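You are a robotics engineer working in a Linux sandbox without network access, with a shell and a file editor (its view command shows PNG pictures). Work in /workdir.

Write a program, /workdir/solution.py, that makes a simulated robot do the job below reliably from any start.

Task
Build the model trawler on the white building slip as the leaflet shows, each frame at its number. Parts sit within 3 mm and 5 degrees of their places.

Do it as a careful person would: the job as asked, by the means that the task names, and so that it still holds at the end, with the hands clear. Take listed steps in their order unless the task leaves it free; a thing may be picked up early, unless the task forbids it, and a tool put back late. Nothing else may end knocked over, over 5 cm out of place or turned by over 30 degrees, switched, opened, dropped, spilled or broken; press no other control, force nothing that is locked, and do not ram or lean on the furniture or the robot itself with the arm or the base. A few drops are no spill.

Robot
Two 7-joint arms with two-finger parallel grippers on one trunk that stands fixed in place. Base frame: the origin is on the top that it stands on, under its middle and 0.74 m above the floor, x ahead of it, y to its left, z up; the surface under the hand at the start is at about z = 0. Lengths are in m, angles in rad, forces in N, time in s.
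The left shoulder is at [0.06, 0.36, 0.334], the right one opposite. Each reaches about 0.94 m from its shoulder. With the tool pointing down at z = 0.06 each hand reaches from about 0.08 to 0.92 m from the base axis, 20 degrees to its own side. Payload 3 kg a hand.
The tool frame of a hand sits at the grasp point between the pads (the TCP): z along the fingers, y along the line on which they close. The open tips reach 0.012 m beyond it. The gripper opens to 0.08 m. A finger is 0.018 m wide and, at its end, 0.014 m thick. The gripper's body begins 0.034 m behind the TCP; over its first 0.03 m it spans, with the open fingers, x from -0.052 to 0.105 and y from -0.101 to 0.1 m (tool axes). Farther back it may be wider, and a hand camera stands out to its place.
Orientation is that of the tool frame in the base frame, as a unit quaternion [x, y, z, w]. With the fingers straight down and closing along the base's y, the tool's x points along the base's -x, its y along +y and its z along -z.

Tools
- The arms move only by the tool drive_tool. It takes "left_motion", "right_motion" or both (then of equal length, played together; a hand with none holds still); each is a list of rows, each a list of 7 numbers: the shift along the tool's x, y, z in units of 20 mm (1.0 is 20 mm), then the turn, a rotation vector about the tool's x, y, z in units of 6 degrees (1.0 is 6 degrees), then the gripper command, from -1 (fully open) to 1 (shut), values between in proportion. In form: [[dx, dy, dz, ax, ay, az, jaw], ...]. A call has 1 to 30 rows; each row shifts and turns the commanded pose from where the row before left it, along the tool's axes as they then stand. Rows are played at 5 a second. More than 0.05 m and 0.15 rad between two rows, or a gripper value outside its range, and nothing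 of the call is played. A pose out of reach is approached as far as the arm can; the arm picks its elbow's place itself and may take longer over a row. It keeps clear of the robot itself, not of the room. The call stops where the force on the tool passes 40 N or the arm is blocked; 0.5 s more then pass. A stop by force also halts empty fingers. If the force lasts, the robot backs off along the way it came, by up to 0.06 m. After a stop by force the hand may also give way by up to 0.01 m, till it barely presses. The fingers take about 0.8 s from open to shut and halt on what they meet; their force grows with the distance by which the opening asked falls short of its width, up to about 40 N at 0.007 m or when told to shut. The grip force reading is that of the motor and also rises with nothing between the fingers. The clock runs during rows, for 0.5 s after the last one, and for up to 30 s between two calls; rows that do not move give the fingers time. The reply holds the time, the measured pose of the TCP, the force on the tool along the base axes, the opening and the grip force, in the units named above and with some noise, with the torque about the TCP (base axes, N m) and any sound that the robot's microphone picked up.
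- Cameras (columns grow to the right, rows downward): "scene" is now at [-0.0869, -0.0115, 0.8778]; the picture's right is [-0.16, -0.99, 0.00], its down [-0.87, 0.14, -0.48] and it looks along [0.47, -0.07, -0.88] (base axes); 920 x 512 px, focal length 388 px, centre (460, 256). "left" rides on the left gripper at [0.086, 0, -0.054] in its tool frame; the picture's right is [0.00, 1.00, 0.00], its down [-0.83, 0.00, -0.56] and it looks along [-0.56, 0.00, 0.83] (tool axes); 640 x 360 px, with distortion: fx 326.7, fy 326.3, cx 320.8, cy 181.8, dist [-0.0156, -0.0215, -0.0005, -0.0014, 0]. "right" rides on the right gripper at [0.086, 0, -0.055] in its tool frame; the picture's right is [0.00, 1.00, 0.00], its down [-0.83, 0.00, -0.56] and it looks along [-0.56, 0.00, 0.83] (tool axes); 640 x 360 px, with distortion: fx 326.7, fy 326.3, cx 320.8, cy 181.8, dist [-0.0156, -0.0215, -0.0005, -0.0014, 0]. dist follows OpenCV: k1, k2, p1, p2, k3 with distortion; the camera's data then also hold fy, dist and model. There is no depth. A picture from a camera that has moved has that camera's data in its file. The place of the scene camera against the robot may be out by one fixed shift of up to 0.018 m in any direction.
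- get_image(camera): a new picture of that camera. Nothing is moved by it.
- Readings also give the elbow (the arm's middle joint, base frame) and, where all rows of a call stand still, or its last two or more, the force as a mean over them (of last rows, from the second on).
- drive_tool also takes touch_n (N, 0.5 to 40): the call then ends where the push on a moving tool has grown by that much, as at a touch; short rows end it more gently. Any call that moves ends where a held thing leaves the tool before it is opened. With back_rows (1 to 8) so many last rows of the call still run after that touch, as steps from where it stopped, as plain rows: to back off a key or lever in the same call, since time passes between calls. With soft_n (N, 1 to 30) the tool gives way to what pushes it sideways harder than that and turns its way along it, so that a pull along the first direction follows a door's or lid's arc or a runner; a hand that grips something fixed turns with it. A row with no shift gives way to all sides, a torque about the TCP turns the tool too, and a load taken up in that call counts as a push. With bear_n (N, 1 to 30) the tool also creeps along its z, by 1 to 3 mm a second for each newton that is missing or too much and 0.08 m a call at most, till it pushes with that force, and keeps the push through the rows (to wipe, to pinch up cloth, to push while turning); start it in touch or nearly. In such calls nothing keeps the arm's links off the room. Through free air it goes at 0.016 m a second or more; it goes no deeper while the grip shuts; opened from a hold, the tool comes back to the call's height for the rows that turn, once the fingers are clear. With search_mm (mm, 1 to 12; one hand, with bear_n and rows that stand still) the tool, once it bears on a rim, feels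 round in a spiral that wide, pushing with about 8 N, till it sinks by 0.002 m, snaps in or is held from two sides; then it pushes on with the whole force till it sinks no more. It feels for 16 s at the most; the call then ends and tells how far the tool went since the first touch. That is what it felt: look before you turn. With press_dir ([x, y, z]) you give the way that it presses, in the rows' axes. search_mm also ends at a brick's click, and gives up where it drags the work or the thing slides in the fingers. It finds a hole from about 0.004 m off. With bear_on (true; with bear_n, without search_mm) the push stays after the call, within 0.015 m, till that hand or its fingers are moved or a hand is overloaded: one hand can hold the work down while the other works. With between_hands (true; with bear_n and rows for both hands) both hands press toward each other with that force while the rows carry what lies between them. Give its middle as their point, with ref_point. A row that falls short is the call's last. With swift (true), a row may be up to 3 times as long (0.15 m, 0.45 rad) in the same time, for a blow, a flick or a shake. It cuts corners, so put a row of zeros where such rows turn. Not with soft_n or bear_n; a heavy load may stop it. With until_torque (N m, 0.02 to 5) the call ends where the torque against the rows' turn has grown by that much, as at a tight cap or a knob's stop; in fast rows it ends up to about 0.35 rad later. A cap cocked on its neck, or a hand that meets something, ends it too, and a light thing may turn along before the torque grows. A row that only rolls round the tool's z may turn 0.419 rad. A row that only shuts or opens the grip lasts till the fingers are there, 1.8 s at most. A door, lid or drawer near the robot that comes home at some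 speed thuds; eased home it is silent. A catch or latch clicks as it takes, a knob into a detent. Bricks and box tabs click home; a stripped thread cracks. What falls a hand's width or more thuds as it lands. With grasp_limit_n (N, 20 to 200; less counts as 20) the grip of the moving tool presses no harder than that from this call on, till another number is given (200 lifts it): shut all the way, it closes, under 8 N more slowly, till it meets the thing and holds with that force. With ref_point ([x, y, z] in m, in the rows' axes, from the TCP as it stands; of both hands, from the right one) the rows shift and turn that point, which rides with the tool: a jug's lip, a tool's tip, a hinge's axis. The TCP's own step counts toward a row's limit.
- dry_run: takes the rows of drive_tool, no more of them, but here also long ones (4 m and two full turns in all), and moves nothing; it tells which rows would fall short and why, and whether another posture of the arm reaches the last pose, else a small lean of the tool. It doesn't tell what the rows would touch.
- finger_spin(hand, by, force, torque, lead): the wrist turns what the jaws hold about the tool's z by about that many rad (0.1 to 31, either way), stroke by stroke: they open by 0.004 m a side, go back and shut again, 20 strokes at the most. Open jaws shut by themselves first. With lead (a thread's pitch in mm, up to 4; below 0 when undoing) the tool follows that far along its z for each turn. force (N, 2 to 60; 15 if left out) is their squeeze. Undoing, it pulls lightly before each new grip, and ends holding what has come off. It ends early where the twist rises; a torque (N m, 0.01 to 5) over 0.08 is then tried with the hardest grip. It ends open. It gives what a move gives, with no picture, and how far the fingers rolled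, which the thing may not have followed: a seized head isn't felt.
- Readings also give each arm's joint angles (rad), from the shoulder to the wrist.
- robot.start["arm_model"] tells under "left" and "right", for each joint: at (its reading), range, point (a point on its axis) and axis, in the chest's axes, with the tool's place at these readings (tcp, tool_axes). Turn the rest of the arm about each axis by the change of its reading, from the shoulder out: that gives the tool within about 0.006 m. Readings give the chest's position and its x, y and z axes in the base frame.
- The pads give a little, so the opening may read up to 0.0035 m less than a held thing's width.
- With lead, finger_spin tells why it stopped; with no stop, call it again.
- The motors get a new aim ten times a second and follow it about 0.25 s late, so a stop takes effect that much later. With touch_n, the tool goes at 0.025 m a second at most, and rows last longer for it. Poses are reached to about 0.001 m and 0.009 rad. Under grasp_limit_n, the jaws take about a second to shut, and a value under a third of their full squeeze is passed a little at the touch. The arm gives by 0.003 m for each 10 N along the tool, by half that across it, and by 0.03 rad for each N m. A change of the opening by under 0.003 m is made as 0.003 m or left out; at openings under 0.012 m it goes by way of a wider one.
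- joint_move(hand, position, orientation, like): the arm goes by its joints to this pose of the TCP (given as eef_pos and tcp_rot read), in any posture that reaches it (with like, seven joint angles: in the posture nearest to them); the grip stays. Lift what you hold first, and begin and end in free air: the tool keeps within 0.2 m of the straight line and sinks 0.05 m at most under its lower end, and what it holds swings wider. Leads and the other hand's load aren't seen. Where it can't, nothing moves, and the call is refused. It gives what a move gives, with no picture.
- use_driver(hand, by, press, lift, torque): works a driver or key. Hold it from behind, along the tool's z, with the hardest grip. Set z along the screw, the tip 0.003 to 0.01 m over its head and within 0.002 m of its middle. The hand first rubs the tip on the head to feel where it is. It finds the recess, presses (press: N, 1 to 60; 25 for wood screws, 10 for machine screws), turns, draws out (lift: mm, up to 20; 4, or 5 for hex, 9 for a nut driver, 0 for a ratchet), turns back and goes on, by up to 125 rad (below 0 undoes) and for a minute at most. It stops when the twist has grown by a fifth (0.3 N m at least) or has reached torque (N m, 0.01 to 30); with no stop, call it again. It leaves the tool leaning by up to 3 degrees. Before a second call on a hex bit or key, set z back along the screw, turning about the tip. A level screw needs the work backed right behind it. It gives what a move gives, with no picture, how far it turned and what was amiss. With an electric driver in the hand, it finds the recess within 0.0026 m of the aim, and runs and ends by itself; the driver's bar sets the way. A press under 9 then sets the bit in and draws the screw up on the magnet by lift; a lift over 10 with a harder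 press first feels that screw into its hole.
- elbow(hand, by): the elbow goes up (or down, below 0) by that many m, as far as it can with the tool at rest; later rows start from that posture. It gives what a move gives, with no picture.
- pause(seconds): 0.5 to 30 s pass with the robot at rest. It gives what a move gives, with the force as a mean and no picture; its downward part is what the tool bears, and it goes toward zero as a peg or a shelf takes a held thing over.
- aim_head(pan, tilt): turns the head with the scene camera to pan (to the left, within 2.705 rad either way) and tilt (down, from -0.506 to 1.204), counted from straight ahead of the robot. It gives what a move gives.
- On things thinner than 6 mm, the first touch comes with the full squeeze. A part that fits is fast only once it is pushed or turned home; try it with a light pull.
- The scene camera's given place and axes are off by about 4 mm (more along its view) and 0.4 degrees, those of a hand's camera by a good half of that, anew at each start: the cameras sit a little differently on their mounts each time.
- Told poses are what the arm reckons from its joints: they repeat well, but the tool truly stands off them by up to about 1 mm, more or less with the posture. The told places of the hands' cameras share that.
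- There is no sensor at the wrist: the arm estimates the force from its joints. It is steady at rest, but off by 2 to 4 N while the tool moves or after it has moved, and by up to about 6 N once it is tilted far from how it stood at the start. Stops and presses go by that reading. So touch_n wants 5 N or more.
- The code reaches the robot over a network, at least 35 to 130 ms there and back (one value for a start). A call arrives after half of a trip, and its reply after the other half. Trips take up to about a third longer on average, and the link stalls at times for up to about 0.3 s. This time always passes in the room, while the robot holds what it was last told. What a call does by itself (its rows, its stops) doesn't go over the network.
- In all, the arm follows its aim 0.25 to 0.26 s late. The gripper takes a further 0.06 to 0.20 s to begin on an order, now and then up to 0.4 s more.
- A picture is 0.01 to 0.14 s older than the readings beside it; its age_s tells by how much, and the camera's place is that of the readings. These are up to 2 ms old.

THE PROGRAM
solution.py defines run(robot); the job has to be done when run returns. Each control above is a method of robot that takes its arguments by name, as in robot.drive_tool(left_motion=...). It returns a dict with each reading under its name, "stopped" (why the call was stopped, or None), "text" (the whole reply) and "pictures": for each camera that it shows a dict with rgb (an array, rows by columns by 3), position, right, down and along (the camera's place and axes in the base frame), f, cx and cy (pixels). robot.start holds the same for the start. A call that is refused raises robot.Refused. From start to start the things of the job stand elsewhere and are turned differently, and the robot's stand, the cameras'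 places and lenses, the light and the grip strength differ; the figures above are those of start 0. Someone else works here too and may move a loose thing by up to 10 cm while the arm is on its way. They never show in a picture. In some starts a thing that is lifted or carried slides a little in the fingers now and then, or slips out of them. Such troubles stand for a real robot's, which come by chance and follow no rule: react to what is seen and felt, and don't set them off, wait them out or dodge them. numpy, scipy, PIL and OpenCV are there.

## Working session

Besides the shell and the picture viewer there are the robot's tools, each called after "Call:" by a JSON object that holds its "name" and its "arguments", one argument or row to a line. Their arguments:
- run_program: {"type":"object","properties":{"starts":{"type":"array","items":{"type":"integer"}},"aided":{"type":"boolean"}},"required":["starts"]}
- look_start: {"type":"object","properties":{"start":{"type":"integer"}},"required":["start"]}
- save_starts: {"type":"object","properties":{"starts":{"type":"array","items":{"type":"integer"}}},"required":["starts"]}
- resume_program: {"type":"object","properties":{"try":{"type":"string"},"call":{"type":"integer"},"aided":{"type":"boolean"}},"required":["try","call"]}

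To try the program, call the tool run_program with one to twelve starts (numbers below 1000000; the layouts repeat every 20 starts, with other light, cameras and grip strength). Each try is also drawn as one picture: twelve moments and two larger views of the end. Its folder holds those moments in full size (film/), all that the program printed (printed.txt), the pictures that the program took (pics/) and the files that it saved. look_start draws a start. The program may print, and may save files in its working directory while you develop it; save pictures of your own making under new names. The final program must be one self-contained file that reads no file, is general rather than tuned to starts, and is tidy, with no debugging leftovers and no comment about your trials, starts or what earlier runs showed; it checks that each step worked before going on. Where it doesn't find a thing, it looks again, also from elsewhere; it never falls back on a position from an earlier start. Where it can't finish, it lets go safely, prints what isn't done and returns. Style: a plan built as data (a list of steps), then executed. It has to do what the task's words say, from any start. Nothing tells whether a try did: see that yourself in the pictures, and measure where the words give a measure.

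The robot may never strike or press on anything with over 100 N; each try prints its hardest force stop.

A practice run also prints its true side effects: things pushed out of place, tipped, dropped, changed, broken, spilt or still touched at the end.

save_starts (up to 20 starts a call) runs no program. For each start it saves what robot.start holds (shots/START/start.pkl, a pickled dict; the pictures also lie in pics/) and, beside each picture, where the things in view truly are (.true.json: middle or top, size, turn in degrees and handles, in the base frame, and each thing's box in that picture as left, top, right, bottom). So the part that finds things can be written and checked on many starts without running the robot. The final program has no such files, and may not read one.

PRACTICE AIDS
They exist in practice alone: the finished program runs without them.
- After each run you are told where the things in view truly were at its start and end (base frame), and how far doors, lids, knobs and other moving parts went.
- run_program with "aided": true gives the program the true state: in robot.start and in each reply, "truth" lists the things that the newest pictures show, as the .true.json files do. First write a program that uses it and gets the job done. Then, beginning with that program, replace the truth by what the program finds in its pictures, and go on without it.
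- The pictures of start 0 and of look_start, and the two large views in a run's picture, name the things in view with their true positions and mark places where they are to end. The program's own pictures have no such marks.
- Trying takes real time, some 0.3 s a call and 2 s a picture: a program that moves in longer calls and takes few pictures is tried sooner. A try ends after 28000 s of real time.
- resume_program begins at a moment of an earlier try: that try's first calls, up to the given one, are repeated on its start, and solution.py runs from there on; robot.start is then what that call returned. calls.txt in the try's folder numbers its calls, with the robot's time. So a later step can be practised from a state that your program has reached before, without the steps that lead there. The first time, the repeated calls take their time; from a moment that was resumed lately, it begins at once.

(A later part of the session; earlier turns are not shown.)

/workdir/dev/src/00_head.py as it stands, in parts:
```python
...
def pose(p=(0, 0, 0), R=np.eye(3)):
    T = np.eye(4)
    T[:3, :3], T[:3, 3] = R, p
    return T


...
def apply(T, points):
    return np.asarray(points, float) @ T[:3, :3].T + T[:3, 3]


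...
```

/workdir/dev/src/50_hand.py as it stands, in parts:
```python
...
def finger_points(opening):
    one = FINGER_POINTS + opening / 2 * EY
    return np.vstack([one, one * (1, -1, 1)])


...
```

```bash
cd /workdir/dev && cat src/70_site.py src/75_choice.py
```

```text
# ---------------------------------------------------- knowing where things are

TABLE, BOARD_TOP, SLIP_TOP = 0.0, 10.0, 26.0
LOW_FLIGHT, HIGH_FLIGHT = 55.0, 105.0   # hands travel above the first, or above the second while a part is astray


class Site:
    """The hands, and all that has been seen of the work."""

    def __init__(self, robot):
        self.hands = Rig(robot).hands
        self.board, self.leaflet, self.slip = Thing(board_shape()), Thing(leaflet_shape()), Thing(slip_shape())
        self.kit = make_kit()
        self.parts, self.stands = sum(self.kit, []), []
        self.hull = None        # the boat's axes; they lean with the keel in its slot
        self.in_doubt = False   # something went wrong that may have shifted the board

    def things(self, *without):
        known = [self.board, self.leaflet, self.slip] + self.stands + self.parts
        return [thing for thing in known if thing.pose is not None and thing not in without]

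    @property
    def built(self):
        return [part for part in self.parts if part.placed]

    @property
    def lean(self):
        return rotvec((inv(self.slip.pose) @ self.hull)[:3, :3])[0]

    @property
    def upright(self):
        return self.hull @ pose(R=rot(EX, -self.lean))

    @property
    def holder(self):
        return next((hand for hand in self.hands if hand.load), None)

    def move_hull(self, hull):
        self.hull = hull
        for part in self.built:
            part.pose = hull @ part.seat

    def note(self, part, T):
        """Keeps where a part was seen, and with its first sighting the stand that it came in."""
        if part.stand and part.pose is None and T[2, 2] > 0.95:
            self.stands.append(Thing(part.stand, T))
        part.pose, part.sure = T, True

    def relief(self, *without, extra=(), floor=TABLE):
        """What the hands have to keep clear of. The free room is taken to end a hand's length beyond the board."""
        bounds = np.array([[-400.0, -520], [720, 520]])
        if self.board.pose is not None:
            corners = apply(self.board.pose, self.board.shape.outline)
            bounds[1] = corners[:, 0].max() + 190, max(corners[:, 1].max() + 220, bounds[1, 1])
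            bounds[0, 1] = min(corners[:, 1].min() - 220, bounds[0, 1])
        return Relief(self.things(*without, *(hand.load for hand in self.hands)) + list(extra), bounds, floor)

    def airspace(self, *without):
        return self.relief(*without, floor=LOW_FLIGHT if all(part.sure for part in self.parts) else HIGH_FLIGHT)

    def park(self, hand):
        if not hand.at_home:
            hand.travel(hand.home, self.airspace())

    def travel(self, hand, goal):
        """Moves one hand; the other makes way, unless it holds a part."""
        if not hand.other.load:
            self.park(hand.other)
        hand.travel(goal, self.airspace())

    def look(self, target, distance, yaws=None, pitch=5, hands=None, ignoring=()):
        """A view of the target from a free place, as near to one of the yaws and to the pitch as can be."""
        relief, sight = self.airspace(), self.relief(*ignoring)
        angles = np.array(list(itertools.product(range(-180, 180, 15), {pitch, 0, 12, 24, 36}, (1, 1.25, 1.6))))
        R = np.array([tool_down(yaw, tilt) for yaw, tilt, _ in angles])
        eyes = target - distance * angles[:, 2:] * (R @ LENS_AXIS)
        goals = poses(eyes - R @ LENS_PLACE, R)
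        rays = target + np.linspace(0.12, 1, 40)[:, None] * (eyes - target)[:, None]
        wish = np.abs(angles[:, 1] - pitch) / 20 + 4 * (angles[:, 2] - 1) + 2.5 * (sight.room(rays, 8) < 0)
        if self.holder:
            wish += 5 * (room_by_gripper(apply(inv(self.holder.pose), rays), WIDE_OPEN) < 5)
        if yaws is not None:
            wish += np.abs(wrap(angles[:, :1] - yaws)).min(1) / 15
        options = []
        for hand in hands or self.hands:
            postures, strain = hand.arm.solve(goals)
            cost = wish + strain + np.abs(postures - hand.posture).max(1) / 4 + 1.5 * hand.at_home
            cost[hand.clearance(postures, relief).min(0) < HEADROOM] = np.inf
            options.append((cost.min(), hand, goals[cost.argmin()]))
        cost, hand, goal = min(options, key=lambda option: option[0])
        if not np.isfinite(cost):
            raise Trouble(f"no camera gets a view of {np.round(target)}")
        self.travel(hand, goal)
        if not hand.load and hand.asked < WIDE_OPEN:
            hand.grip(WIDE_OPEN)
        return hand.snap()

    def look_around(self, target, distance, count=2, ignoring=()):
        """Views of the target from several sides."""
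        views, yaws = [], None
        for _ in range(count):
            views.append(self.look(target, distance, yaws, ignoring=ignoring))
            used = [math.degrees(math.atan2(-v.hand_pose[0, 1], v.hand_pose[1, 1])) for v in views]
            yaws = [yaw for yaw in range(0, 360, 15) if np.abs(wrap(yaw - np.array(used))).min() > 70] or None
        return views

    def find_slip(self):
        """Finds the slip, the board under it and the leaflet beside it; returns the views."""
        level, views = [np.eye(3)], []
        for y in (0, 200, -200, 400, -400):
            views.append(self.look(np.array([400, y, TABLE]), 380, [0], 14))
            found = identify(self.slip.shape, views, self.things(self.slip), level, [BOARD_TOP])
            if found and found[0].sound:
                self.slip.pose = found[0].pose
                return views
        raise Trouble("the building slip is nowhere to be seen")

    def find_board_and_leaflet(self, views):
        def off_board(guesses):
            return (np.abs((inv(self.board.pose) @ guesses)[:, :2, 3]) > (360, 160)).any(1)

        for thing, rest, allowed in ((self.board, np.eye(3), anywhere), (self.leaflet, rot(EY, 28), off_board)):
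            found = identify(thing.shape, views, self.things(thing), [rest], [TABLE], allowed)
            if not found:
                return
            thing.pose = found[0].pose

    def calibrate(self, hand):
        """Shows the slip to the hand's camera from four sides; returns the views and the slip's pose."""
        target = self.slip.pose[:3, 3] - 15 * EX
        views = [self.look(target, distance, [-hand.side * yaw], pitch, [hand])
                 for yaw, pitch, distance in ((0, 10, 210), (90, 34, 250), (90, 0, 215), (180, 20, 220))]
        slip, support = calibrate(hand.camera, views, self.slip, [])
        if support < 0.6:
            raise Trouble(f"the {hand.name} camera's views of the slip do not agree")
        return views, slip

    def candidates(self, part, views, near=np.zeros(3), within=np.inf, in_stand=False):
        """Fits of the part to the views, the best first; places in the air or inside other things are left out."""
        scene, ground = self.things(part), self.relief(part, *self.stands)
        rests, floors, hints = part.rests, [TABLE, BOARD_TOP, BOARD_TOP, BOARD_TOP + part.perch], list(part.leads)
        if in_stand:
            rests, floors = rests[:1], floors[-1:]
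        elif part.pose is not None:
            floors += [SLIP_TOP, SLIP_TOP + SHEER, SLIP_TOP + apply(part.seat, part.shape.outline)[:, 2].min()]
            hints = [part.pose, self.hull @ part.seat] + [s.pose for s in self.stands if s.shape is part.stand]

        def allowed(guesses):
            points = apply_each(guesses, part.shape.dabs[0][::6])
            free = ((points[..., 2] > ground.heights(points) - 4).mean(1) > 0.7) & (ground.room(points, 8) < 28)
            places = guesses[:, :2, 3]
            for hand in self.hands:
                from_foot = places - hand.arm.shoulder[:2]
                free &= (from_foot[:, 0] > 20) & (np.linalg.norm(from_foot, axis=1) > 115)
            return free & (ground.room_aside(points) > 0) & (np.linalg.norm(places - near[:2], axis=1) < within)

        def worth(f):
            return gain(Thing(part.shape, f.pose), views, scene)

        found = [f for f in identify(part.shape, views, scene, rests, floors, allowed, hints)[:3] if worth(f) > 0.2]
        if found and part.mix_ups:
            rivals = [fit_one(part.shape, found[0].pose @ mix_up, views, scene, (2, 2, 0.3, 0.2, 0.2, 1), (6, 3))
                      for mix_up in part.mix_ups]
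            found[0] = max(found[0], *rivals, key=worth)
        return found

    def survey(self):
        """Calibrates both cameras and notes where everything stands."""
        views = self.find_slip()
        self.find_board_and_leaflet(views)
        slips = []
        for hand in sorted(self.hands, key=lambda h: h.at_home):
            close_ups, slip = self.calibrate(hand)
            slips.append(slip)
            end = max(apply(self.board.pose, [(300, 0, 10), (-300, 0, 10)]), key=lambda p: p[1] * hand.side)
            views += [close_ups[1]] + [self.look(end, 330, [-hand.side * yaw], 12, [hand]) for yaw in (100, 0)]
        self.slip.pose = shifted(turned(slips[0], from_rotvec(rotvec((slips[1] @ inv(slips[0]))[:3, :3]) / 2),
                                        slips[0][:3, 3]), (slips[1] - slips[0])[:3, 3] / 2)
        self.move_hull(self.slip.pose)
        self.find_board_and_leaflet(views)
        self.take_stock(views)

    def take_stock(self, views):
        """Notes the parts that the views show clearly; each one found helps to tell the others apart."""
        for part in sorted(self.parts, key=lambda p: ("deck" not in p.name, -p.shape.radius)):
            found = self.candidates(part, views, in_stand=bool(part.stand))
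            part.leads = [f.pose for f in found[:2] if f.merit > 0.25]
            if found and found[0].sound and found[0].points >= 100 and found[0].pose[2, 2] > 0.9:
                self.note(part, found[0].pose)

    def examine(self, part, place):
        """Looks for the part closely around a place; tells whether it is there."""
        distance = max(180, 1.6 * part.shape.radius)
        for _ in range(2):
            views = self.look_around(place, distance, ignoring=[part])
            found = self.candidates(part, views, place, 130 + part.shape.radius)
            if not found or found[0].merit < 0.2:
                return False
            middle = apply(found[0].pose, part.shape.middle)
            if found[0].sound and np.linalg.norm(middle - place) < 0.35 * distance:
                self.note(part, found[0].pose)
                return True
            place = middle
        return False

    def follow_up(self, part, leads):
        """Looks closely at each pose, or at the ground under it, till the part is found."""
        ground = self.relief(part)
        places = [apply(lead, part.shape.middle) for lead in leads]
        return any(self.examine(part, np.r_[p[:2], min(p[2], ground.heights(p, 8) + 30)]) for p in places)

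    def locate(self, part):
        """Finds the part where it was last seen, or else anywhere around the board."""
        if self.follow_up(part, part.leads if part.pose is None else [part.pose]):
            return
        last = (self.slip if part.pose is None else part).pose[:3, 3]
        spots = apply(self.board.pose, [(x, y, 0) for x in (-340, 0, 340) for y in (90, -90)])
        for spot in sorted(spots, key=lambda p: np.linalg.norm(p - last)):
            found = self.candidates(part, self.look_around(spot, 330), spot, 330)
            if self.follow_up(part, [f.pose for f in found[:2] if f.merit > 0.25]):
                return
        raise Trouble(f"the {part.name} is nowhere to be seen")

    def measure_hull(self, views, deck=None):
        """Updates where the hull stands and how it leans, as the views see it; last by one deck, if that is given."""
        slip = fit([self.slip], views, self.things(self.slip), self.slip.pose, (0.7, 0.7, 0.3, 0.05, 0.1, 0.15), (8, 3))
        self.move_hull((slip.pose if slip.sound else self.slip.pose) @ pose(R=rot(EX, self.lean)))
        for things, spread, reaches in ((self.built, (0.15, 0.6, 0.3, 3.0, 0.1, 0.15), (20, 6, 3)),
                                        ([deck] if deck else [], (0.8, 0.6, 0.2, 0.1, 0.1, 0.3), (6, 3))):
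            hull = things and fit(things, views, self.things(*things), self.hull, spread, reaches)
            if hull and hull.sound:
                self.move_hull(hull.pose)

    def follow_board(self, views):
        """If the views show that the board has shifted, takes all that stands on it along."""
        things = [self.board, self.slip] + self.stands
        kept, seen = (fit(things, views, self.things(*things), self.slip.pose, np.multiply((6, 6, 0.1, 0, 0, 1.5), k),
                          (20, 6, 3)) for k in (0.05, 1))
        if seen.sound and seen.merit > kept.merit + 0.05 and apart(self.slip.shape, seen.pose, self.slip.pose) > 1.5:
            shift = seen.pose @ inv(self.slip.pose)
            for thing in self.things(self.leaflet, *(hand.load for hand in self.hands)):
                thing.pose = shift @ thing.pose
            self.move_hull(shift @ self.hull)

    def check_board(self):
        views = self.look_around(self.slip.pose[:3, 3], 260, ignoring=self.built)
        self.follow_board(views)
        self.measure_hull(views)
        self.in_doubt = False


# --------------------------------------------------------- choosing a grasp

# How much wider than the part the fingers open, the margin that they then keep from things, and the cost of that.
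PICK_SPARES = ((26, 3, 0), (18, 2, 0.3), (12, 1, 0.6), (8, 0, 0.9), (4, -1, 3))
PUT_SPARES = ((40, 6, 0), (24, 3, 0), (16, 2, 0), (12, 1, 0.3), (9, 0, 0.6), (3.5, -1, 1.5))


def finger_room(relief, tools, widths, spares, slack=0):
    """For each tool pose the widest of the openings for which the gripper has room, and a cost for tightness."""
    body = apply_each(tools, BODY_POINTS)
    tight = 0.6 * (relief.room(body, 12) < 8) + 0.8 * (relief.room(body, 6) < 3)
    tight[relief.room(body, 2) < 3] = np.inf
    costs, openings = np.full(len(tools), np.inf), np.zeros(len(tools))
    for i in np.flatnonzero(np.isfinite(tight) & (tools[:, 2, 2] < 0)):
        for spare, margin, cost in spares:
            openings[i] = min(widths[i] + spare, WIDE_OPEN)
            if relief.room(apply(tools[i], finger_points(openings[i])), margin) > 0.5 - slack:
                costs[i] = tight[i] + cost
                break
    return costs, openings


def rise_over(relief, tools, points):
    """How far the points (tool axes) have to rise from each tool pose to be free to travel."""
    return np.maximum(HEADROOM + 2 - relief.room(apply_each(tools, points), 12), 20)


def hovering(site, tool, points, least=0.0):
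    """The tool pose raised till the points (tool axes) are free to travel."""
    return shifted(tool, max(rise_over(site.airspace(), tool[None], points)[0], least) * EZ)


def reach_cost(hand, relief, tools, starts, wanted):
    """The arm's strain at each wanted tool pose and at the pose from which it goes there."""
    costs = np.full(len(tools), np.inf)
    if wanted.any():
        first, strain = hand.arm.solve(starts[wanted])
        second, more = hand.arm.solve(tools[wanted], first)
        for postures in (first, second):
            reached, _, joints = hand.arm.forward(postures)
            strain[relief.room_for_arm(reached, joints).min(0) < 5] = np.inf
        costs[wanted] = strain + more
    return costs


def access(site, part, at, grasps, spares):
    """The cost of each grasp for each hand with the part at that pose, and the openings that have room there."""
    relief, air = site.relief(part, extra=[Thing(part.shape, at)]), site.airspace(part)
    tools = at @ np.reshape([grasp.tool for grasp in grasps], (-1, 4, 4))
    costs, openings = finger_room(relief, tools, [grasp.width for grasp in grasps], spares)
    rises = np.maximum(rise_over(air, tools, finger_points(30)), rise_over(air, at[None], part.shape.outline))
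    starts = shifted(tools, rises[:, None] * EZ)
    return costs + [reach_cost(hand, relief, tools, starts, np.isfinite(costs)) for hand in site.hands], openings


def pick_costs(site, part, grasps):
    costs, openings = access(site, part, part.pose, grasps, PICK_SPARES)
    return costs + [grasp.cost for grasp in grasps] + [[0.4 * hand.at_home] for hand in site.hands], openings


def put_costs(site, part, grasps):
    """The cost of seating the part by hand, way round and grasp, and the openings for letting go."""
    ways = [replace(grasp, tool=pose(R=rot(EZ, angle)) @ grasp.tool) for angle in part.twins for grasp in grasps]
    costs, openings = access(site, part, site.hull @ part.seat, ways, PUT_SPARES)
    return costs.reshape(2, len(part.twins), -1), openings.reshape(len(part.twins), -1)


def cheapest(costs, count=1):
    """The indices of the lowest finite costs."""
    return [np.unravel_index(i, costs.shape) for i in np.argsort(costs, axis=None)[:count] if costs.flat[i] < np.inf]


def plan_pick(site, part):
    """Hand, grasp and opening for picking the part up: to seat it, else to hand it over, else to lay it elsewhere."""
    for holds in (part.grasps, part.grasps + part.holds, askew(part.grasps + part.holds)):
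        costs, openings = pick_costs(site, part, holds)
        if holds is part.grasps:
            options = cheapest(costs + put_costs(site, part, holds)[0].min(1))
        else:
            options = plan_handovers(site, part, holds, costs) or cheapest(costs)
        for h, i, *_ in options:
            return site.hands[h], holds[i], openings[i]
    raise Blocked(f"no hand can get at the {part.name}")


def plan_put(site, hand):
    """Settles which way round the held part goes in; returns the opening for letting go, or None if it cannot."""
    part = hand.load
    costs, openings = put_costs(site, part, [Grasp(inv(hand.held), hand.width, 0)])
    for twin, _ in cheapest(costs[site.hands.index(hand)]):
        hand.hold(part, hand.held @ pose(R=rot(EZ, -part.twins[twin])), hand.width)
        return openings[twin, 0]
    return None


MEETING = np.array([380.0, 0, 270])
STAND_OFF = pose((0, 0, -65))   # from where a hand reaches for a part that the other one holds
RELAY_SPARE = 20.0


def room_between(holds, grasps):
    """How far two grippers on one part stay apart, for each hold of the giver and each grasp of the taker."""
    def one_way(these, those):
        clouds = np.array([apply(g.tool, np.vstack([BODY_POINTS, finger_points(g.width + RELAY_SPARE)[::2]]))
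                           for g in those], np.float32)
        return np.array([room_by_gripper(apply(inv(g.tool), clouds), g.width) for g in these])

    return np.minimum(one_way(holds, grasps), one_way(grasps, holds).T)


def plan_meeting(site, giver, hold, grasp):
    """The pose of the part at which the two hands meet most easily, and the strain there."""
    relief = site.airspace()
    mine, yours = hold.tool[:3, 2], grasp.tool[:3, 2]
    across = turn_onto(unit(yours - mine), giver.side * EY)
    R = np.array([rot(EZ, yaw) @ rot(EX, bank) @ rot(EY, roll) @ across
                  for yaw in (0, -30, 30) for bank in (0, -15, 15) for roll in range(0, 360, 20)])
    places = poses(MEETING - R @ (hold.tool + grasp.tool)[:3, 3] / 2, R)
    costs = np.where((R @ (mine + yours))[:, 2] < 0.1, 0, np.inf)
    for hand, tools in ((giver, places @ hold.tool), (giver.other, places @ grasp.tool)):
        costs += reach_cost(hand, relief, tools, tools @ STAND_OFF, np.isfinite(costs))
    return places[costs.argmin()], costs.min()


def plan_handovers(site, part, holds, hold_costs):
    """Handovers, the best first: the numbers of the giver and of its hold, the taker's grasp and the part's pose."""
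    grasp_costs = put_costs(site, part, part.grasps)[0].min(1) + [grasp.cost for grasp in part.grasps]
    rows, columns = ([i for i, in cheapest(costs.min(0), 80)] for costs in (hold_costs, grasp_costs))
    if not rows or not columns:
        return []
    room = room_between([holds[i] for i in rows], [part.grasps[j] for j in columns])
    crowding = np.where(room > 3, 12 / np.maximum(room, 3), np.inf)
    costs, options = hold_costs[:, rows, None] + grasp_costs[::-1, None, columns] + crowding, []
    for h, i, j in cheapest(costs, 16):
        grasp = part.grasps[columns[j]]
        place, strain = plan_meeting(site, site.hands[h], holds[rows[i]], grasp)
        options.append((costs[h, i, j] + strain, (h, rows[i], grasp, place)))
    return [plan for cost, plan in sorted(options, key=lambda option: option[0]) if cost < np.inf]


def plan_rest(site, hand):
    """The tool pose at which the held part rests on a free spot of the board."""
    part, relief = hand.load, site.relief()
    up = min((rest[2] for rest in part.rests), key=lambda v: round(hand.held[2, :3] @ v, 1) - 0.5 * v[2])
    level = turn_onto(part.pose[:3, :3] @ up, EZ) @ hand.pose[:3, :3]
    spots = apply(site.board.pose, list(itertools.product(range(-330, 331, 30), range(-150, 151, 30), [0])))
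    tools = np.concatenate([poses(spots, rot(EZ, yaw) @ level) for yaw in range(0, 360, 45)])
    load = apply(hand.held, part.shape.outline)
    tools[:, 2, 3] -= (load @ level[2]).min()
    load = apply_each(tools, load[::3])
    costs = sum(1.0 * (relief.room(load, margin) < -2) for margin in (12, 20, 30, 45, 65))
    costs += finger_room(relief, tools, np.full(len(tools), hand.width), PUT_SPARES[2:3], slack=3)[0]
    costs[(relief.room(load, 5) < -2) | (relief.heights(load).min(1) < BOARD_TOP / 2)] = np.inf
    starts = shifted(tools, rise_over(site.airspace(), tools, hand.points)[:, None] * EZ)
    for i in cheapest(costs + reach_cost(hand, relief, tools, starts, np.isfinite(costs))):
        return tools[i]
    raise Trouble(f"there is no free spot for the {part.name}")
```

```bash
cd /workdir/dev && cat src/80_work.py src/90_plan.py; cat build.sh; cat drop.py
```

```text
# ------------------------------------------------------- picking and placing

# Sideways offsets at which a part is offered to its seat, in rings around the aim.
OFFERS = [(0, 0)] + circle(0, 0, 0.7, 6) + circle(0, 0, 1.4, 10) + circle(0, 0, 2.1, 16)


def close_on(hand, part, grasp, opening):
    """Shuts the fingers on the part, which squares itself to them."""
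    hand.grip(0)
    if not -4.5 < hand.opening - grasp.width < 2 or hand.opening < 2:
        hand.grip(opening)
        raise Trouble(f"the fingers did not close on the {part.name} as planned")
    miss = inv(hand.pose) @ part.pose @ grasp.tool
    squared = nudge(np.r_[miss[:3, 3], rotvec(miss[:3, :3])] * (1, 0, 1, 0, 1, 0))
    hand.hold(part, squared @ inv(grasp.tool), grasp.width)


def pick_up(site, part):
    """Lifts the part, after making sure from right above that it is still there."""
    try:
        hand, grasp, opening = plan_pick(site, part)
        points = np.vstack([BODY_POINTS, finger_points(opening), finger_points(hand.opening)])
        site.travel(hand, hovering(site, part.pose @ grasp.tool, points, 40))
    finally:
        part.sure = False
    hand.grip(opening)
    seen = fit_one(part.shape, part.pose, [hand.snap()], site.things(part), (2, 2, 0.3, 0.3, 0.3, 2))
    if not seen.sound or part.off(seen.pose) > 5:
        raise Trouble(f"the {part.name} is not where it was")
    part.pose = seen.pose
    tool = part.pose @ grasp.tool
    if not hand.glide((shifted(tool, 25 * EZ), 5), (tool, 4), touch=7) and gap(hand.pose, tool)[0] > 2:
        raise Trouble(f"the fingers met something on their way to the {part.name}")
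    if grasp.grounded:
        hand.glide((shifted(tool, -6 * EZ), 0.6), touch=5)
        hand.glide((shifted(hand.aim, 0.5 * EZ), 1))
    close_on(hand, part, grasp, opening)
    hand.glide((hovering(site, hand.aim, hand.points), 8))


def pads(hand):
    """Axes between the pads: x level, y the closing axis, z downward."""
    closing = hand.pose[:3, 1]
    level = unit(np.cross(closing, 0.01 * hand.pose[:3, 2] - EZ))
    return pose(hand.pose[:3, 3], np.c_[level, closing, np.cross(level, closing)])


def after_slides(hand, slides):
    """Poses of the held part after slides between the pads: sideways, downward and by an angle."""
    aside, sunk, turn = np.array(list(slides), float).T[..., None]
    return pads(hand) @ poses(aside * EX + sunk * EZ, from_rotvec(turn * EY)) @ inv(pads(hand)) @ hand.load.pose


def around_load(site, hand):
    return site.things(hand.load) + [Thing(BODY, hand.pose), *fingers_at(hand.pose, hand.opening)]


def fit_load(site, hand, views, starts, spread=(0.7, 1, 0.7, 0.2, 0.7, 0.2)):
    """The best fit of the held part from any of the given poses."""
    fits = [fit([Thing(hand.load.shape, T)], views, around_load(site, hand), pads(hand), spread) for T in starts]
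    best, start = max(zip(fits, starts), key=lambda pair: pair[0].merit)
    return replace(best, pose=best.pose @ inv(pads(hand)) @ start)


def sits_as_gripped(site, hand, view):
    """Whether the hand's own view shows the part where it should be in the fingers."""
    kept = fit_load(site, hand, [view], [hand.load.pose])
    starts = after_slides(hand, itertools.product([0], (0, 6), either_way(0, 9, 20)))
    slid = fit_load(site, hand, [view], starts, (0.7, 1, 3, 0.2, 4, 0.2))
    if not kept.sound or slid.merit > kept.merit + 0.06 and hand.load.off(slid.pose) > 3:
        return False
    hand.hold(hand.load, shifted(hand.held, kept.change[1] * EY), hand.width)
    return True


def measure_load(site, hand, views):
    """Finds from both cameras' views how the part sits in the fingers; tells whether they show it."""
    part = hand.load
    guesses = after_slides(hand, RNG.normal((0, 4, 0), (9, 7, 45), (6000, 3)))
    scores = sum(Evidence(view, part.shape, around_load(site, hand)).blur(2).score(guesses) for view in views)
    starts = [*after_slides(hand, [(0, 0, 0), (0, 7, 0)]), *distinct(part.shape, guesses, scores, 5, 8)[0]]
    kept = fit_load(site, hand, views, [part.pose])
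    slid = fit_load(site, hand, views, starts, (3, 0.7, 3, 1, 4, 1))
    if slid.merit > max(kept.merit + 0.04, 0.33) and part.off(slid.pose) > 2:
        hand.hold(part, inv(hand.pose) @ slid.pose, hand.width)
    return max(kept.merit, slid.merit) > 0.33


def inspect_load(site, hand):
    """Lets the other hand look at the held part and at the slip from the side."""
    part = hand.load
    closing = math.degrees(math.atan2(hand.pose[1, 1], hand.pose[0, 1]))
    site.in_doubt = True
    for angles in (either_way(0, 30, 150, 180), either_way(55, 125)):
        target = (apply(part.pose, part.shape.middle) + hand.pose[:3, 3]) / 2 - 10 * EZ
        views = [site.look(target, 240, [closing + angle for angle in angles], -25, [hand.other]), hand.snap()]
        site.follow_board(views)
        if measure_load(site, hand, views):
            return
        site.travel(hand, shifted(hand.aim, 35 * EZ))
    raise Trouble(f"the {part.name} cannot be made out in the fingers")


def insert(site, hand, patience):
    """Lowers the held part into its seat by feel; tells whether the hand got there."""
    part, axes = hand.load, site.hull[:3, :3]
    home = site.hull @ part.seat @ inv(hand.held)

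    def above(height, x=0.0, y=0.0):
        return shifted(home, axes @ (x, y, height))

    def offset():
        return (hand.pose - home)[:3, 3] @ axes

    def is_in():
        return offset()[2] < min(0.4 * part.entry, 8)

    hand.glide((above(part.entry + 10), 8), (above(part.entry + 5), 3), touch=6)
    for k, (x, y) in enumerate(OFFERS[:3 if part.sturdy else patience]):
        if k:
            hand.glide((shifted(hand.aim, 2 * axes[:, 2]), 3), (above(offset()[2] + 2, x, y), 3))
        hand.glide((above(-1.5, x, y), 3), touch=6)
        if part.sturdy and not is_in():
            hand.feel_around(1.5 + k, -axes[:, 2])
        elif offset()[2] < -1.2:
            hand.glide((above(-7, x, y), 1), touch=5)
        if is_in():
            along, _, height = offset()
            hand.hold(part, inv(above(height - np.clip(height, -1, 1), along)) @ site.hull @ part.seat, hand.width)
            return True
    return False


def let_go(site, hand, opening):
    """Stands the hull upright by the held part, opens the fingers and draws them away."""
    part = hand.load
    site.move_hull(site.upright)
    hand.glide((shifted(site.hull @ part.seat @ inv(hand.held), 0.3 * EZ), 1.5))
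    hand.load, part.pose, part.placed = None, site.hull @ part.seat, True
    hand.grip(opening)
    hand.glide((shifted(hand.aim, 12 * EZ), 4), (hovering(site, hand.aim, hand.points, 35), 10))


def present(site):
    """Brings the held part above its seat, in the other hand if need be; returns the opening for letting go there."""
    for _ in range(3):
        hand = site.holder
        opening = plan_put(site, hand)
        if opening:
            site.travel(hand, hovering(site, site.hull @ hand.load.seat @ inv(hand.held), hand.points))
            return opening
        hand_over(site, hand)
    raise Trouble(f"neither hand gets a good hold of the {site.holder.load.name}")


def seat(site, part):
    """Carries the held part to the hull, seats it and lets go; returns a view of it."""
    for attempt, patience in enumerate((17, 17, 33)):
        opening, view = present(site), site.holder.snap()
        if attempt or not sits_as_gripped(site, site.holder, view):
            inspect_load(site, site.holder)
            opening, view = present(site), site.holder.snap()
        hand = site.holder
        site.measure_hull([view], part.onto)
        if insert(site, hand, patience):
            let_go(site, hand, opening)
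            return hand.snap()
        hand.glide((shifted(hand.aim, (part.entry + 3) * site.hull[:3, 2]), 5))
    raise Trouble(f"the {part.name} does not go into its seat")


def hand_over(site, giver):
    """Passes the held part to the other hand, which takes it so that it can be seated."""
    part, taker = giver.load, giver.other
    hold = Grasp(inv(giver.held), giver.width, 0)
    plans = plan_handovers(site, part, [hold], np.array([[0 if hand is giver else np.inf] for hand in site.hands]))
    if not plans:
        raise Trouble(f"the {part.name} has to be laid down and taken anew")
    _, _, grasp, place = plans[0]
    site.travel(giver, place @ hold.tool)
    taker.grip(WIDE_OPEN)
    site.travel(taker, part.pose @ grasp.tool @ STAND_OFF)
    waiting = taker.aim
    try:
        if not measure_load(site, giver, [giver.snap(), taker.snap()]):
            raise Trouble(f"the {part.name} does not sit in the fingers as it should")
        tool = part.pose @ grasp.tool
        taker.grip(grasp.width + RELAY_SPARE)
        if not taker.glide((tool @ pose((0, 0, -45)), 5), (tool, 4), touch=9):
            raise Trouble(f"the fingers met something on their way to the {part.name}")
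        close_on(taker, part, grasp, grasp.width + RELAY_SPARE)
    except Trouble:
        taker.glide((waiting, 8))
        raise
    giver.load = None
    giver.grip(min(hold.width + 12, WIDE_OPEN))
    giver.glide((giver.aim @ STAND_OFF, 8))


def set_down(site):
    """Lays what a hand holds on a free spot of the board."""
    hand = site.holder
    if not hand:
        return
    part, tool = hand.load, plan_rest(site, hand)
    site.travel(hand, hovering(site, tool, hand.points))
    hand.glide((shifted(tool, 20 * EZ), 5), (shifted(tool, -4 * EZ), 2), touch=6)
    hand.load, part.sure = None, False
    hand.grip(min(hand.width + 16, WIDE_OPEN))
    hand.rise_clear(site.airspace())


def is_seated(site, part, views):
    site.measure_hull(views, part.onto)
    seen = fit_one(part.shape, part.pose, views, site.things(part), (1.5, 1.5, 1.5, 2, 2, 2))
    return seen.sound and part.is_at(seen.pose)


def confirm(site, part):
    """Makes sure from two sides that the part sits in its place."""
    if not is_seated(site, part, site.look_around(apply(part.pose, part.shape.middle), 180, ignoring=site.built)):
        part.placed = part.sure = False
        raise Trouble(f"the {part.name} does not sit in its place")


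def install(site, part):
    set_down(site)
    if site.in_doubt:
        site.check_board()
    if not part.sure:
        site.locate(part)
        part.placed = part.is_at(site.hull @ part.seat)
    if not part.placed:
        pick_up(site, part)
        if not is_seated(site, part, [seat(site, part)]) or "stringer" in part.name:
            confirm(site, part)


def right_hull(site, handle):
    """Stands the hull upright by pinching a part on top of it where that belongs."""
    grasps = [grasp for grasp in handle.grasps if abs(grasp.tool[1, 1]) > 0.99]
    costs, openings = access(site, handle, handle.pose, grasps, PUT_SPARES[:2])
    for h, i in cheapest(costs + [grasp.cost for grasp in grasps]):
        hand = site.hands[h]
        site.travel(hand, hovering(site, handle.pose @ grasps[i].tool, hand.points, 40))
        hand.grip(openings[i])
        if hand.glide((handle.pose @ grasps[i].tool, 4), touch=7):
            hand.grip(grasps[i].width + 8, 0)
            site.move_hull(site.upright)
            hand.glide((handle.pose @ grasps[i].tool, 1))
            hand.grip(grasps[i].width + 4, openings[i])
        hand.glide((hovering(site, hand.aim, hand.points, 40), 8))


def inspect_boat(site):
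    """Checks that the hull stands upright and that the parts in sight are in place, and mends what is not."""
    views = site.look_around(apply(site.hull, (0, 0, SHEER)), 240, 3, ignoring=site.built)
    site.measure_hull(views)
    if abs(site.lean) > 0.9:
        right_hull(site, next(part for part in site.parts if part.onto))
        raise Trouble("the hull was leaning")
    for part in site.parts:
        if part.onto and not (part.placed and is_seated(site, part, views)):
            if part.placed:
                confirm(site, part)
            else:
                install(site, part)
                raise Trouble(f"the {part.name} had to be seated again")


# ---------------------------------------------------------------- the plan

@dataclass
class Step:
    stage: int  # steps of one stage may be done in any order
    title: str
    action: object
    arguments: tuple = ()
    tries: int = 3


def find_missing(site):
    for part in site.parts:
        if not part.sure:
            site.locate(part)


def clear_hands(site):
    set_down(site)
    for hand in sorted(site.hands, key=lambda h: h.at_home):
        site.park(hand)


def make_plan(site):
    plan = [Step(0, "survey the table", Site.survey), Step(1, "find all parts", find_missing)]
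    for stage, parts in enumerate(site.kit, 2):
        plan += [Step(stage, f"seat the {part.name}", install, (part,), 8) for part in parts]
    return plan + [Step(plan[-1].stage + 1, "inspect the boat", inspect_boat, tries=6)]


def carry_out(site, plan):
    """Works through the steps till one runs out of tries; returns those that are not done."""
    plan = list(plan)
    while plan and plan[0].tries:
        step = plan.pop(0)
        step.tries -= 1
        try:
            step.action(site, *step.arguments)
        except Trouble as trouble:
            print(f"{step.title}: {trouble}")
            site.in_doubt = True
            peers = sum(other.stage == step.stage for other in plan)
            plan.insert(peers if isinstance(trouble, Blocked) else 0, step)
    return plan


def run(robot):
    site = Site(robot)
    undone = carry_out(site, make_plan(site))
    undone += carry_out(site, [Step(0, "take the hands away", clear_hands)])
    print("Not done: " + "; ".join(step.title for step in undone) if undone else "The trawler is built.")
#!/bin/bash
# build.sh [final]
cd /workdir/dev
if [ "$1" = final ]; then cat src/*.py > ../solution.py; else (cat src/*.py debug.py; echo '_hook()'; [ -n "$1" ] && cat $1) > ../solution.py; fi
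python3 -c "compile(open('/workdir/solution.py').read(),'s','exec')"; wc -l ../solution.py

# development only: lets parts fall on their way, to practise the recovery
import random as _rnd, os as _os
_R=_rnd.Random(); _dropped=set(); _present=present; _P=dict(keel=0.5,frame=0.3,stringer=0.35,deck=0.4,wheelhouse=0.6,mast=0.7)
def present(site):
    hand=site.holder; part=hand.load
    if part.name not in _dropped:
        _dropped.add(part.name)
        if _R.random()<next(v for k,v in _P.items() if k in part.name) and plan_put(site,hand):
            goal=hovering(site,site.hull@part.seat@inv(hand.held),hand.points); f=_R.uniform(0.05,1); A=hand.aim
            mix=lambda f:pose(A[:3,3]+f*(goal-A)[:3,3],from_rotvec(f*rotvec((goal@inv(A))[:3,:3]))@A[:3,:3])
            T=mix(f); T=shifted(T,max(0,8-site.airspace().room(apply(T,hand.points),8))*EZ); site.travel(hand,T)
            _log('>> DROP%.1f'%f); hand.load=None; part.sure=False; hand.asked=hand.width+3.5
            hand.glide((shifted(hand.aim,unit((goal-A)[:3,3])*25*(f<0.9)),8)); hand.grip(hand.width+14)
            raise Trouble('test drop')
    return _present(site)
_carry=carry_out
def carry_out(site,plan):
    left=[]
    while plan:
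        plan=_carry(site,plan)
        if plan:
            _log('!!TROUBLE GAVEUP',plan[0].title); left.append(plan.pop(0))
            if not any(k in left[-1].title for k in('frame','stringer','wheel')) or len(left)>1: return left+plan
    return left
_print=print
def print(*a,**k):
    if k or a[0].startswith(('Not done','The trawler')): _print(*[x[:90] if not k else x for x in a],**k)
```

```bash
cd /workdir/dev && cat fake.py; cat debug.py 2>/dev/null || cat src/debug.py; cat lg.py
```

```text
"""kinematic stand-in for the robot: pictures are drawn from the models; checks code paths and planning only"""
from dv import *
exec(open('/workdir/dev/debug.py').read().replace("_G=globals()","import dv; _G=vars(dv)"))
class Fake:
    class Refused(Exception): pass
    def __init__(s,n,tweak=None):
        st=s.start=pickle.load(open(f'/workdir/shots/{n}/start.pkl','rb')); s.st={k:v for k,v in st.items() if k!='pictures'}
        tr={t['name']:t for c in('scene','right','left') for t in json.load(open(f'/workdir/shots/{n}/pics/000_{c}.true.json'))['things'] if t['centre'][2]<0.3}
        yc=round(tr['plywood keel']['centre'][1]*100+1.75)*10; P=nominal(pose((357.35,yc,26),BOAT)); w=tr.get('trawler wheelhouse',dict(centre=(0.4,yc/1000-0.35,0.029),yaw=20,tilt=0))
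        R=rot(EZ,w['yaw'])@rot(EY,-w['tilt']) if w['tilt']>45 else rot(EY if w['centre'][0]>0.545 else EX,w['tilt'])@rot(EZ,w['yaw']); P['wh']=Thing(wheelhouse_shape(),pose(np.array(w['centre'])*1000-2*R[:,2],R))
        s.P=P; s.fixed=list(stands(P).values())+[Thing(board_shape(),shifted(P['slip'].pose,(0,-10,-16))),Thing(leaflet_shape(),pose((tr['leaflet']['centre'][0]*1000-96,tr['leaflet']['centre'][1]*1000,0),rot(EY,28)))]
        if tweak: tweak(P)
        s.arm={h:Arm(st['arm_model'][h],pose((0,0,334.1))) for h in('left','right')}; s.held={}
        s.T={h:pose(np.array(st[h+'_eef_pos'])*1000,Rotation.from_quat(st[h+'_tcp_rot']).as_matrix()) for h in s.arm}
        c=[np.mean(p[:2],0).tolist()+[(p[3]+2*p[4])/3] for p in PAINTS.values()]+[[0,0,-0.45]]; c=np.array(c); l=np.c_[c[:,0],0*c[:,0],c[:,1]]
        s.col=220*np.exp(l-l.mean(1,keepdims=True)+c[:,2:])
    def _set(s,h,T,q):
        s.T[h]=T; s.st=dict(s.st); s.st.update({h+'_eef_pos':T[:3,3]/1000,h+'_tcp_rot':Rotation.from_matrix(T[:3,:3]).as_quat(),h+'_joint angles':q,'stopped':None})
        if h in s.held: s.held[h][0].pose=T@s.held[h][1]
        return s.st
    def joint_move(s,hand,position,orientation,like):
        s.st['time_s']+=0.8+np.abs(np.array(like)-s.st[hand+'_joint angles']).max()/0.75
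        return s._set(hand,pose(np.array(position)*1000,Rotation.from_quat(orientation).as_matrix()),like)
    def pause(s,seconds): return s.st
    def drive_tool(s,**k):
        h='left' if 'left_motion' in k else 'right'; T=s.T[h]; rows=k[h+'_motion']; assert len(rows)<=30; s.st['time_s']+=0.5+0.2*len(rows)
        for r in rows: assert np.linalg.norm(r[:3])<2.5 and np.linalg.norm(r[3:6])<1.43 and abs(r[6])<=1; T=T@nudge(np.array(r[:6])*[20,20,20,6,6,6])
        w=(1-r[6])*40; stop=None
        if 'touch_n' in k:
            lack=10-apply(T,finger_points(20))[:,2].min()
            if h in s.held:
                t,H,_=s.held[h]; key=next(a for a,b in s.P.items() if b is t); Q=T@H
                lack={'s0':81,'s1':81,'wh':121,'mast':152}.get(key,86)-Q[2,3] if (np.abs(Q-s.P['slip'].pose)[:2,3]<(45,170)).all() else 10-apply(Q,t.shape.outline)[:,2].min()
            if lack>0: T=shifted(T,lack*EZ); stop='touch'
        if w==0 and h not in s.held:
            for t in s.P.values():
                p=apply(inv(T)@t.pose,np.vstack([(lambda g:g[lies_on(g,c,n)])(grid_over(c,n,900)) for c,n,_ in t.shape.faces if np.linalg.norm(area_vector(c))>1])) if np.linalg.norm(t.pose[:3,3]-T[:3,3])<t.shape.radius+30 else np.zeros((0,3))
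                p=p[(abs(p[:,0])<9)&(abs(p[:,2]-3)<9)&(abs(p[:,1])<s.st[h+'_width']*500)]
                if len(p): s.held[h]=(t,inv(T)@t.pose,np.ptp(p[:,1]))
        if w>0 and h in s.held:
            t=s.held.pop(h)[0]
            if t in (s.P['s0'],s.P['s1']) and 80<t.pose[2,3]<95: t.pose[2,3]=81
        s.st[h+'_width']=(s.held[h][2] if h in s.held else w)/1000
        q,c=s.arm[h].solve(T,np.array(s.st[h+'_joint angles']))
        if not np.isfinite(c[0]): print('ROWS OUT OF REACH',h,T[:3,3])
        s._set(h,T,q[0]); s.st['stopped']=stop; return s.st
    def get_image(s,camera):
        C=s.T[camera]@pose(LENS_PLACE,np.c_[EY,np.cross(LENS_AXIS,EY),LENS_AXIS]); L=Lens(C,(980.,980.),(961,541),(1920,1080))
        L.fingers=[Thing(FINGER,s.T[h]@pose(R=rot(EZ,t))@pose((0,s.st[h+'_width']*500,0))) for t in(0,180) for h in s.T]
        th=list(s.P.values())+s.fixed; n,p,f=L.render(th); N=np.vstack([EZ]+[t.shape.table[2]@t.pose[:3,:3].T for t in L.fingers+th])
        p[f==0]=PAINT_NO['white']; rgb=np.float32(s.col)[p]*np.float32(0.8+N@[0.1,0.06,0.25])[f][...,None]
        rgb=cv2.GaussianBlur(cv2.resize(rgb,(640,360),interpolation=cv2.INTER_AREA),(0,0),0.7)+RNG.normal(size=(360,640,1))
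        return {'pictures':{camera:dict(rgb=rgb.clip(0,255).astype(np.uint8),position=C[:3,3]/1000,right=C[:3,0],down=C[:3,1],along=C[:3,2],f=980/3,cx=320,cy=180)}}
if __name__=='__main__':
    n=int(sys.argv[1]); d=f'/tmp/fake{n}'; os.system(f'rm -rf {d}; mkdir {d}'); os.chdir(d); _hook(); F=Fake(n); t=time.time(); dv.run(F); print(time.time()-t,F.st['time_s'])


# ================= development hooks (not part of the final program)
import pickle as _pk, time as _tm, sys as _sys, traceback as _tb
np.set_printoptions(precision=2,suppress=True,linewidth=200)
_D={'n':0,'calls':0,'log':None,'site':None,'truth':[],'quiet':0,'t':0}
def _log(*a):
    if _D['log'] is None: _D['log']=open('log.txt','w')
    print(f"#{_D['calls']} t{_D['t']:.0f}",*a,file=_D['log'],flush=True)
def _say(T): return f"{T[:3,3].round(1)} yaw {math.degrees(math.atan2(T[1,0],T[0,0])):.1f} tilt {math.degrees(math.acos(min(1,abs(T[2,2])))):.1f}"
def _fs(f): return f"s{f.support:.2f} m{f.match:.2f} n{f.points}"
def _wrap(owner,name,after=None,before=None):
    f=owner[name] if isinstance(owner,dict) else getattr(owner,name)
    def g(*a,**k):
        if before: before(*a,**k)
        r=f(*a,**k)
        if after: after(r,*a,**k)
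        return r
    if isinstance(owner,dict): owner[name]=g
    else: setattr(owner,name,g)
_G=globals()
def _name(shape):
    s=_D['site']
    return next((getattr(t,'name',n) for t,n in [(s.board,'board'),(s.slip,'slip'),(s.leaflet,'leaflet')]+[(p,'') for p in s.parts] if t.shape is shape),'?')
def _state(s):
    return dict(poses=[t.pose for t in (s.board,s.leaflet,s.slip)],hull=s.hull,parts=[{k:v for k,v in vars(p).items() if k in('pose','sure','placed')} for p in s.parts],
        stands=[(next(i for i,p in enumerate(s.parts) if p.stand is t.shape),t.pose) for t in s.stands],
        hands=[dict(offset=h.camera.offset,casts=h.camera.casts[:6],aim=h.aim,asked=h.asked,load=s.parts.index(h.load) if h.load else None,held=h.held,width=h.width) for h in s.hands])
def _restore(s,d):
    for t,T in zip((s.board,s.leaflet,s.slip),d['poses']): t.pose=T
    s.hull=d['hull']; s.stands=[Thing(s.parts[i].stand,T) for i,T in d['stands']]
    for p,v in zip(s.parts,d['parts']): vars(p).update(v)
    for h,v in zip(s.hands,d['hands']):
        h.camera.offset,h.camera.casts,h.aim,h.asked,h.held,h.width=v['offset'],list(v['casts']),v['aim'],v['asked'],v['held'],v['width']; h.load=None if v['load'] is None else s.parts[v['load']]
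def _snap(self):
    a=self.rig.robot.get_image(camera=self.name); _D['calls']+=1; _D['truth']=a.get('truth',[])
    why=[f.name for f in _tb.extract_stack()[:-1] if f.name not in('g','look','look_around','<listcomp>')][-1]
    p=dict(a['pictures'][self.name]); p['png']=cv2.imencode('.png',np.asarray(p.pop('rgb'),np.uint8))[1]
    _pk.dump(dict(pictures={self.name:p},truth=_D['truth'],state={k:v for k,v in self.rig.readings.items() if k not in('pictures','truth')},site=_state(_D['site']),call=_D['calls']),open(f"{_D['n']:03d}_{self.name}_{why}.pkl",'wb'))
    _log('SNAP',_D['n'],self.name,why,_truths()); _D['n']+=1
    return View(a['pictures'][self.name],self.camera,self.pose,self.opening)
def _truths():
    p=_D.get('part'); out=''
    if p is None or p.pose is None: return out
    for q in dict.fromkeys([p,_D['site'].parts[0]]):
        c=apply(q.pose,q.shape.middle); ts=[t for t in _D['truth'] if q.name.split()[0 if 'frame' in q.name or 'deck' in q.name else -1] in t['name']]
        if ts:
            t=min(ts,key=lambda t:np.linalg.norm(np.array(t['centre'])*1000-c)); out+=f" TRUE {q.name} d{(np.array(t['centre'])*1000-c).round(1)} yaw {t.get('yaw')} tilt {t.get('tilt',0)}"
    return out
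def _called(r,rig,control,**k): _D['calls']+=1; _D['t']=rig.readings['time_s']; _D['last']=control[0]+('T' if 'touch_n' in k else 'S' if 'search_mm' in k else '')
def _arr(h,goal,stopped,may): _log(' ',_D['last'],h.name[0],goal[:3,3].round(1),'err',(h.pose-goal)[:3,3].round(1),rotvec((h.pose@inv(goal))[:3,:3]).round(1),'F',h.reading('contact_force'),f'w{h.opening:.1f}',(stopped or '')[20:70])
def _fit(r,things,views,scene,frame,*a,**k):
    if not _D['quiet']: _log('  FIT',_name(things[0].shape) if len(things)==1 else 'hull',_fs(r),'d',r.change,_say(r.pose))
def _q(*a,**k): _D['quiet']=1; _D['t0']=_tm.process_time()
def _ident(r,shape,*a,**k): _D['quiet']=0; _log('IDENT',_name(shape),f"{_tm.process_time()-_D['t0']:.1f}s",' | '.join(_fs(f)+' '+_say(f.pose) for f in r[:3]))
def _step(title,site,part=None):
    _D['part']=part
    _log('=== STEP',part.name if part else title); _pk.dump(_state(site),open(f"state_{_D['calls']:03d}.pk",'wb'))
def _tr(self,*a): Exception.__init__(self,*a); _log('!!TROUBLE',*a)
def _hook():
    Hand.snap=_snap; Trouble.__init__=_tr
    _wrap(Rig,'call',_called); _wrap(Hand,'_arrived',before=_arr); _wrap(_G,'fit',_fit); _wrap(_G,'identify',_ident,_q)
    for n in ('install','find_missing','inspect_boat','clear_hands'): _wrap(_G,n,before=lambda *a,n=n:_step(n,*a))
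    _wrap(Hand,'grip',lambda r,h,*a:_log('  grip',a,f'{h.opening:.1f}',h.reading('grip_force'),'F',h.reading('contact_force')))
    _wrap(Site,'__init__',lambda r,s,*a:_D.update(site=s))
    _wrap(_G,'calibrate',lambda r,c,*a:_log('CAL',c.offset[:3,3],_say(r[0]),r[1]))
    _gs=lambda g:f"at {g.tool[:3,3]} x {g.tool[:3,0]} z {g.tool[:3,2]} cost {g.cost:.2f}"
    _wrap(_G,'plan_pick',lambda m,s,p:_log('PLAN',p.name,_say(p.pose),m[0].name,_gs(m[1]),'open',m[2]))
    _wrap(_G,'plan_handovers',lambda m,*a:_log('RELAY',m and (m[0][0],_gs(m[0][2]),m[0][3][:3].ravel())))
    for n in ('insert','is_seated','sits_as_gripped','measure_load','plan_put'): _wrap(_G,n,lambda r,*a,n=n,**k:_log(n.upper(),r))
    _wrap(_G,'fit_load',lambda f,s,h,v,*a:(_D.update(quiet=0),_log('  LOAD',len(v),_fs(f),f'merit {f.merit:.2f} off {h.load.off(f.pose):.1f} d',apply(f.pose,h.load.shape.middle)-apply(h.load.pose,h.load.shape.middle),rotvec((inv(h.pose)@f.pose@inv(h.held))[:3,:3]))),_q)
    for n in ('hand_over','set_down','let_go','inspect_load','right_hull'): _wrap(_G,n,before=lambda s,*a,n=n,**k:(n!='set_down' or s.holder) and _log('>>',n))
"""compact digest of a run's log: lg.py run [step-substring]"""
import sys,re,glob
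sq=lambda s:re.sub(r'\s+',' ',s).replace('[ ','[').replace(' ]',']')
def r1(s): return '['+' '.join(f'{float(x):.1f}' for x in s.split())+']'
def digest(run):
    L=open(f'{run}/log.txt').read().split('\n'); why=''; out=[]; fits=[]; n=0
    for l in L:
        l=sq(l); m=re.match(r'#(\d+) t(\d+) (.*)',l)
        if not m: continue
        c,t,x=m.groups()
        if x.startswith('=== STEP'): out.append(f'\n#{c} {x[9:].replace("seat the ","")}:')
        elif x.startswith('SNAP'): why=x.split()[3]; n=x.split()[1]; fits=[]; loads=[]
        elif x.startswith('PLAN '): out.append(re.search(r'(left|right)',x).group(1)[0].upper())
        elif x.startswith('FIT'):
            m=re.match(r'FIT (.*) s(\S+) m(\S+) n(\d+) d \[(.*?)\]',x); fits.append((float(m.group(2)),float(m.group(3)),r1(m.group(5))))
            if why=='pick_up' and (fits[-1][0]<0.55 or fits[-1][1]<0.55) or m.group(1)=='hull' and (fits[-1][0]<0.48 or fits[-1][1]<0.45): out.append(f'{m.group(1)[:4]}?{n}{fits[-1][:2]}')
        elif x.startswith('LOAD'):
            m=re.match(r'LOAD \d s(\S+) m(\S+) n\d+ merit (\S+) off (\S+) d \[(.*?)\] \[(.*?)\]',x); loads.append((float(m.group(3)),m.group(4),r1(m.group(5)),m.group(6).split()[1]))
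        elif x.startswith('SITS') or x.startswith('MEASURE_LOAD'):
            if 'False' in x or x[0]=='M': out.append(f"{'SUSP' if x[0]=='S' else 'MEAS'+x[13]}{n}({loads[0][0]:.2f}"+''.join(f'>{b[0]:.2f} {b[2]} {b[3]}deg' for b in loads[1:])+')')
        elif re.match('d[TS] ',x) and (x[1]=='S' or re.search(r'w[\d.]+ \S',x)):
            m=re.search(r'err \[(.*?)\]',x)
            if x[1]=='S': out.append('S')
            elif out[-1]!='S': out.append('T%.0f'%(float(m.group(1).split()[2])-1.5))
            else: out[-1]='S.'
        elif x.startswith('!!'): out.append(f'!!#{c}/{n}'+x[9:])
        elif x.startswith('>>') and 'let_go' not in x: out.append(x.replace(' ',''))
        elif x.startswith('IS_SEATED') and ('False' in x or fits[-1][0]<0.48): out.append(f"{'UNSEATED' if 'False' in x else 'seated?'}{n}{fits[-1]}")
        elif x.endswith('False') or x.endswith('None'): out.append(x.split()[0]+'=no')
    return ' '.join(out)+f' t={t}'
if __name__=='__main__':
    for run in sorted(glob.glob(f'/workdir/runs/{sys.argv[1]}'+('*' if '_' not in sys.argv[1] else ''))):
        rows=digest(run).split('\n')
        if len(sys.argv)<3: rows=[r for r in rows if not re.fullmatch(r'(#\d+ [^:]*:( [LR]( T-?\d+)?( S\.?)?)? ?)?',r)]
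        print('==',run.split('/')[-1]); print('\n'.join(rows))
```

```bash
cd /workdir/dev && export OMP_NUM_THREADS=1 OPENBLAS_NUM_THREADS=1 && cat ed.py && python3 - <<'E'
s=open('fake.py').read()
s=s.replace("lack=10-apply(T,finger_points(20))[:,2].min()","ground=10*(abs(T[1,3]-s.P['slip'].pose[1,3]+10)<380 and abs(T[0,3]-357)<180); lack=ground-apply(T,finger_points(20))[:,2].min()").replace("else 10-apply(Q,t.shape.outline)","else ground-apply(Q,t.shape.outline)")
open('fake.py','w').write(s)
E
timeout 500 python3 fake.py 3; grep -c TROUBLE /tmp/fake3/log.txt
```

```text
def sub(f,a,b,n=1):
    f='/workdir/dev/'+f; s=open(f).read(); assert s.count(a)>=1,(f,a); s=s.replace(a,b) if n==0 else s.replace(a,b,n); open(f,'w').write(s)
def cut(f,a,b,new):
    f='/workdir/dev/'+f; s=open(f).read(); i=s.index(a); j=s.index(b,i) if b else len(s); open(f,'w').write(s[:i]+new+s[j:])
The trawler is built.
89.1549015045166 393.2329207893764
0
```

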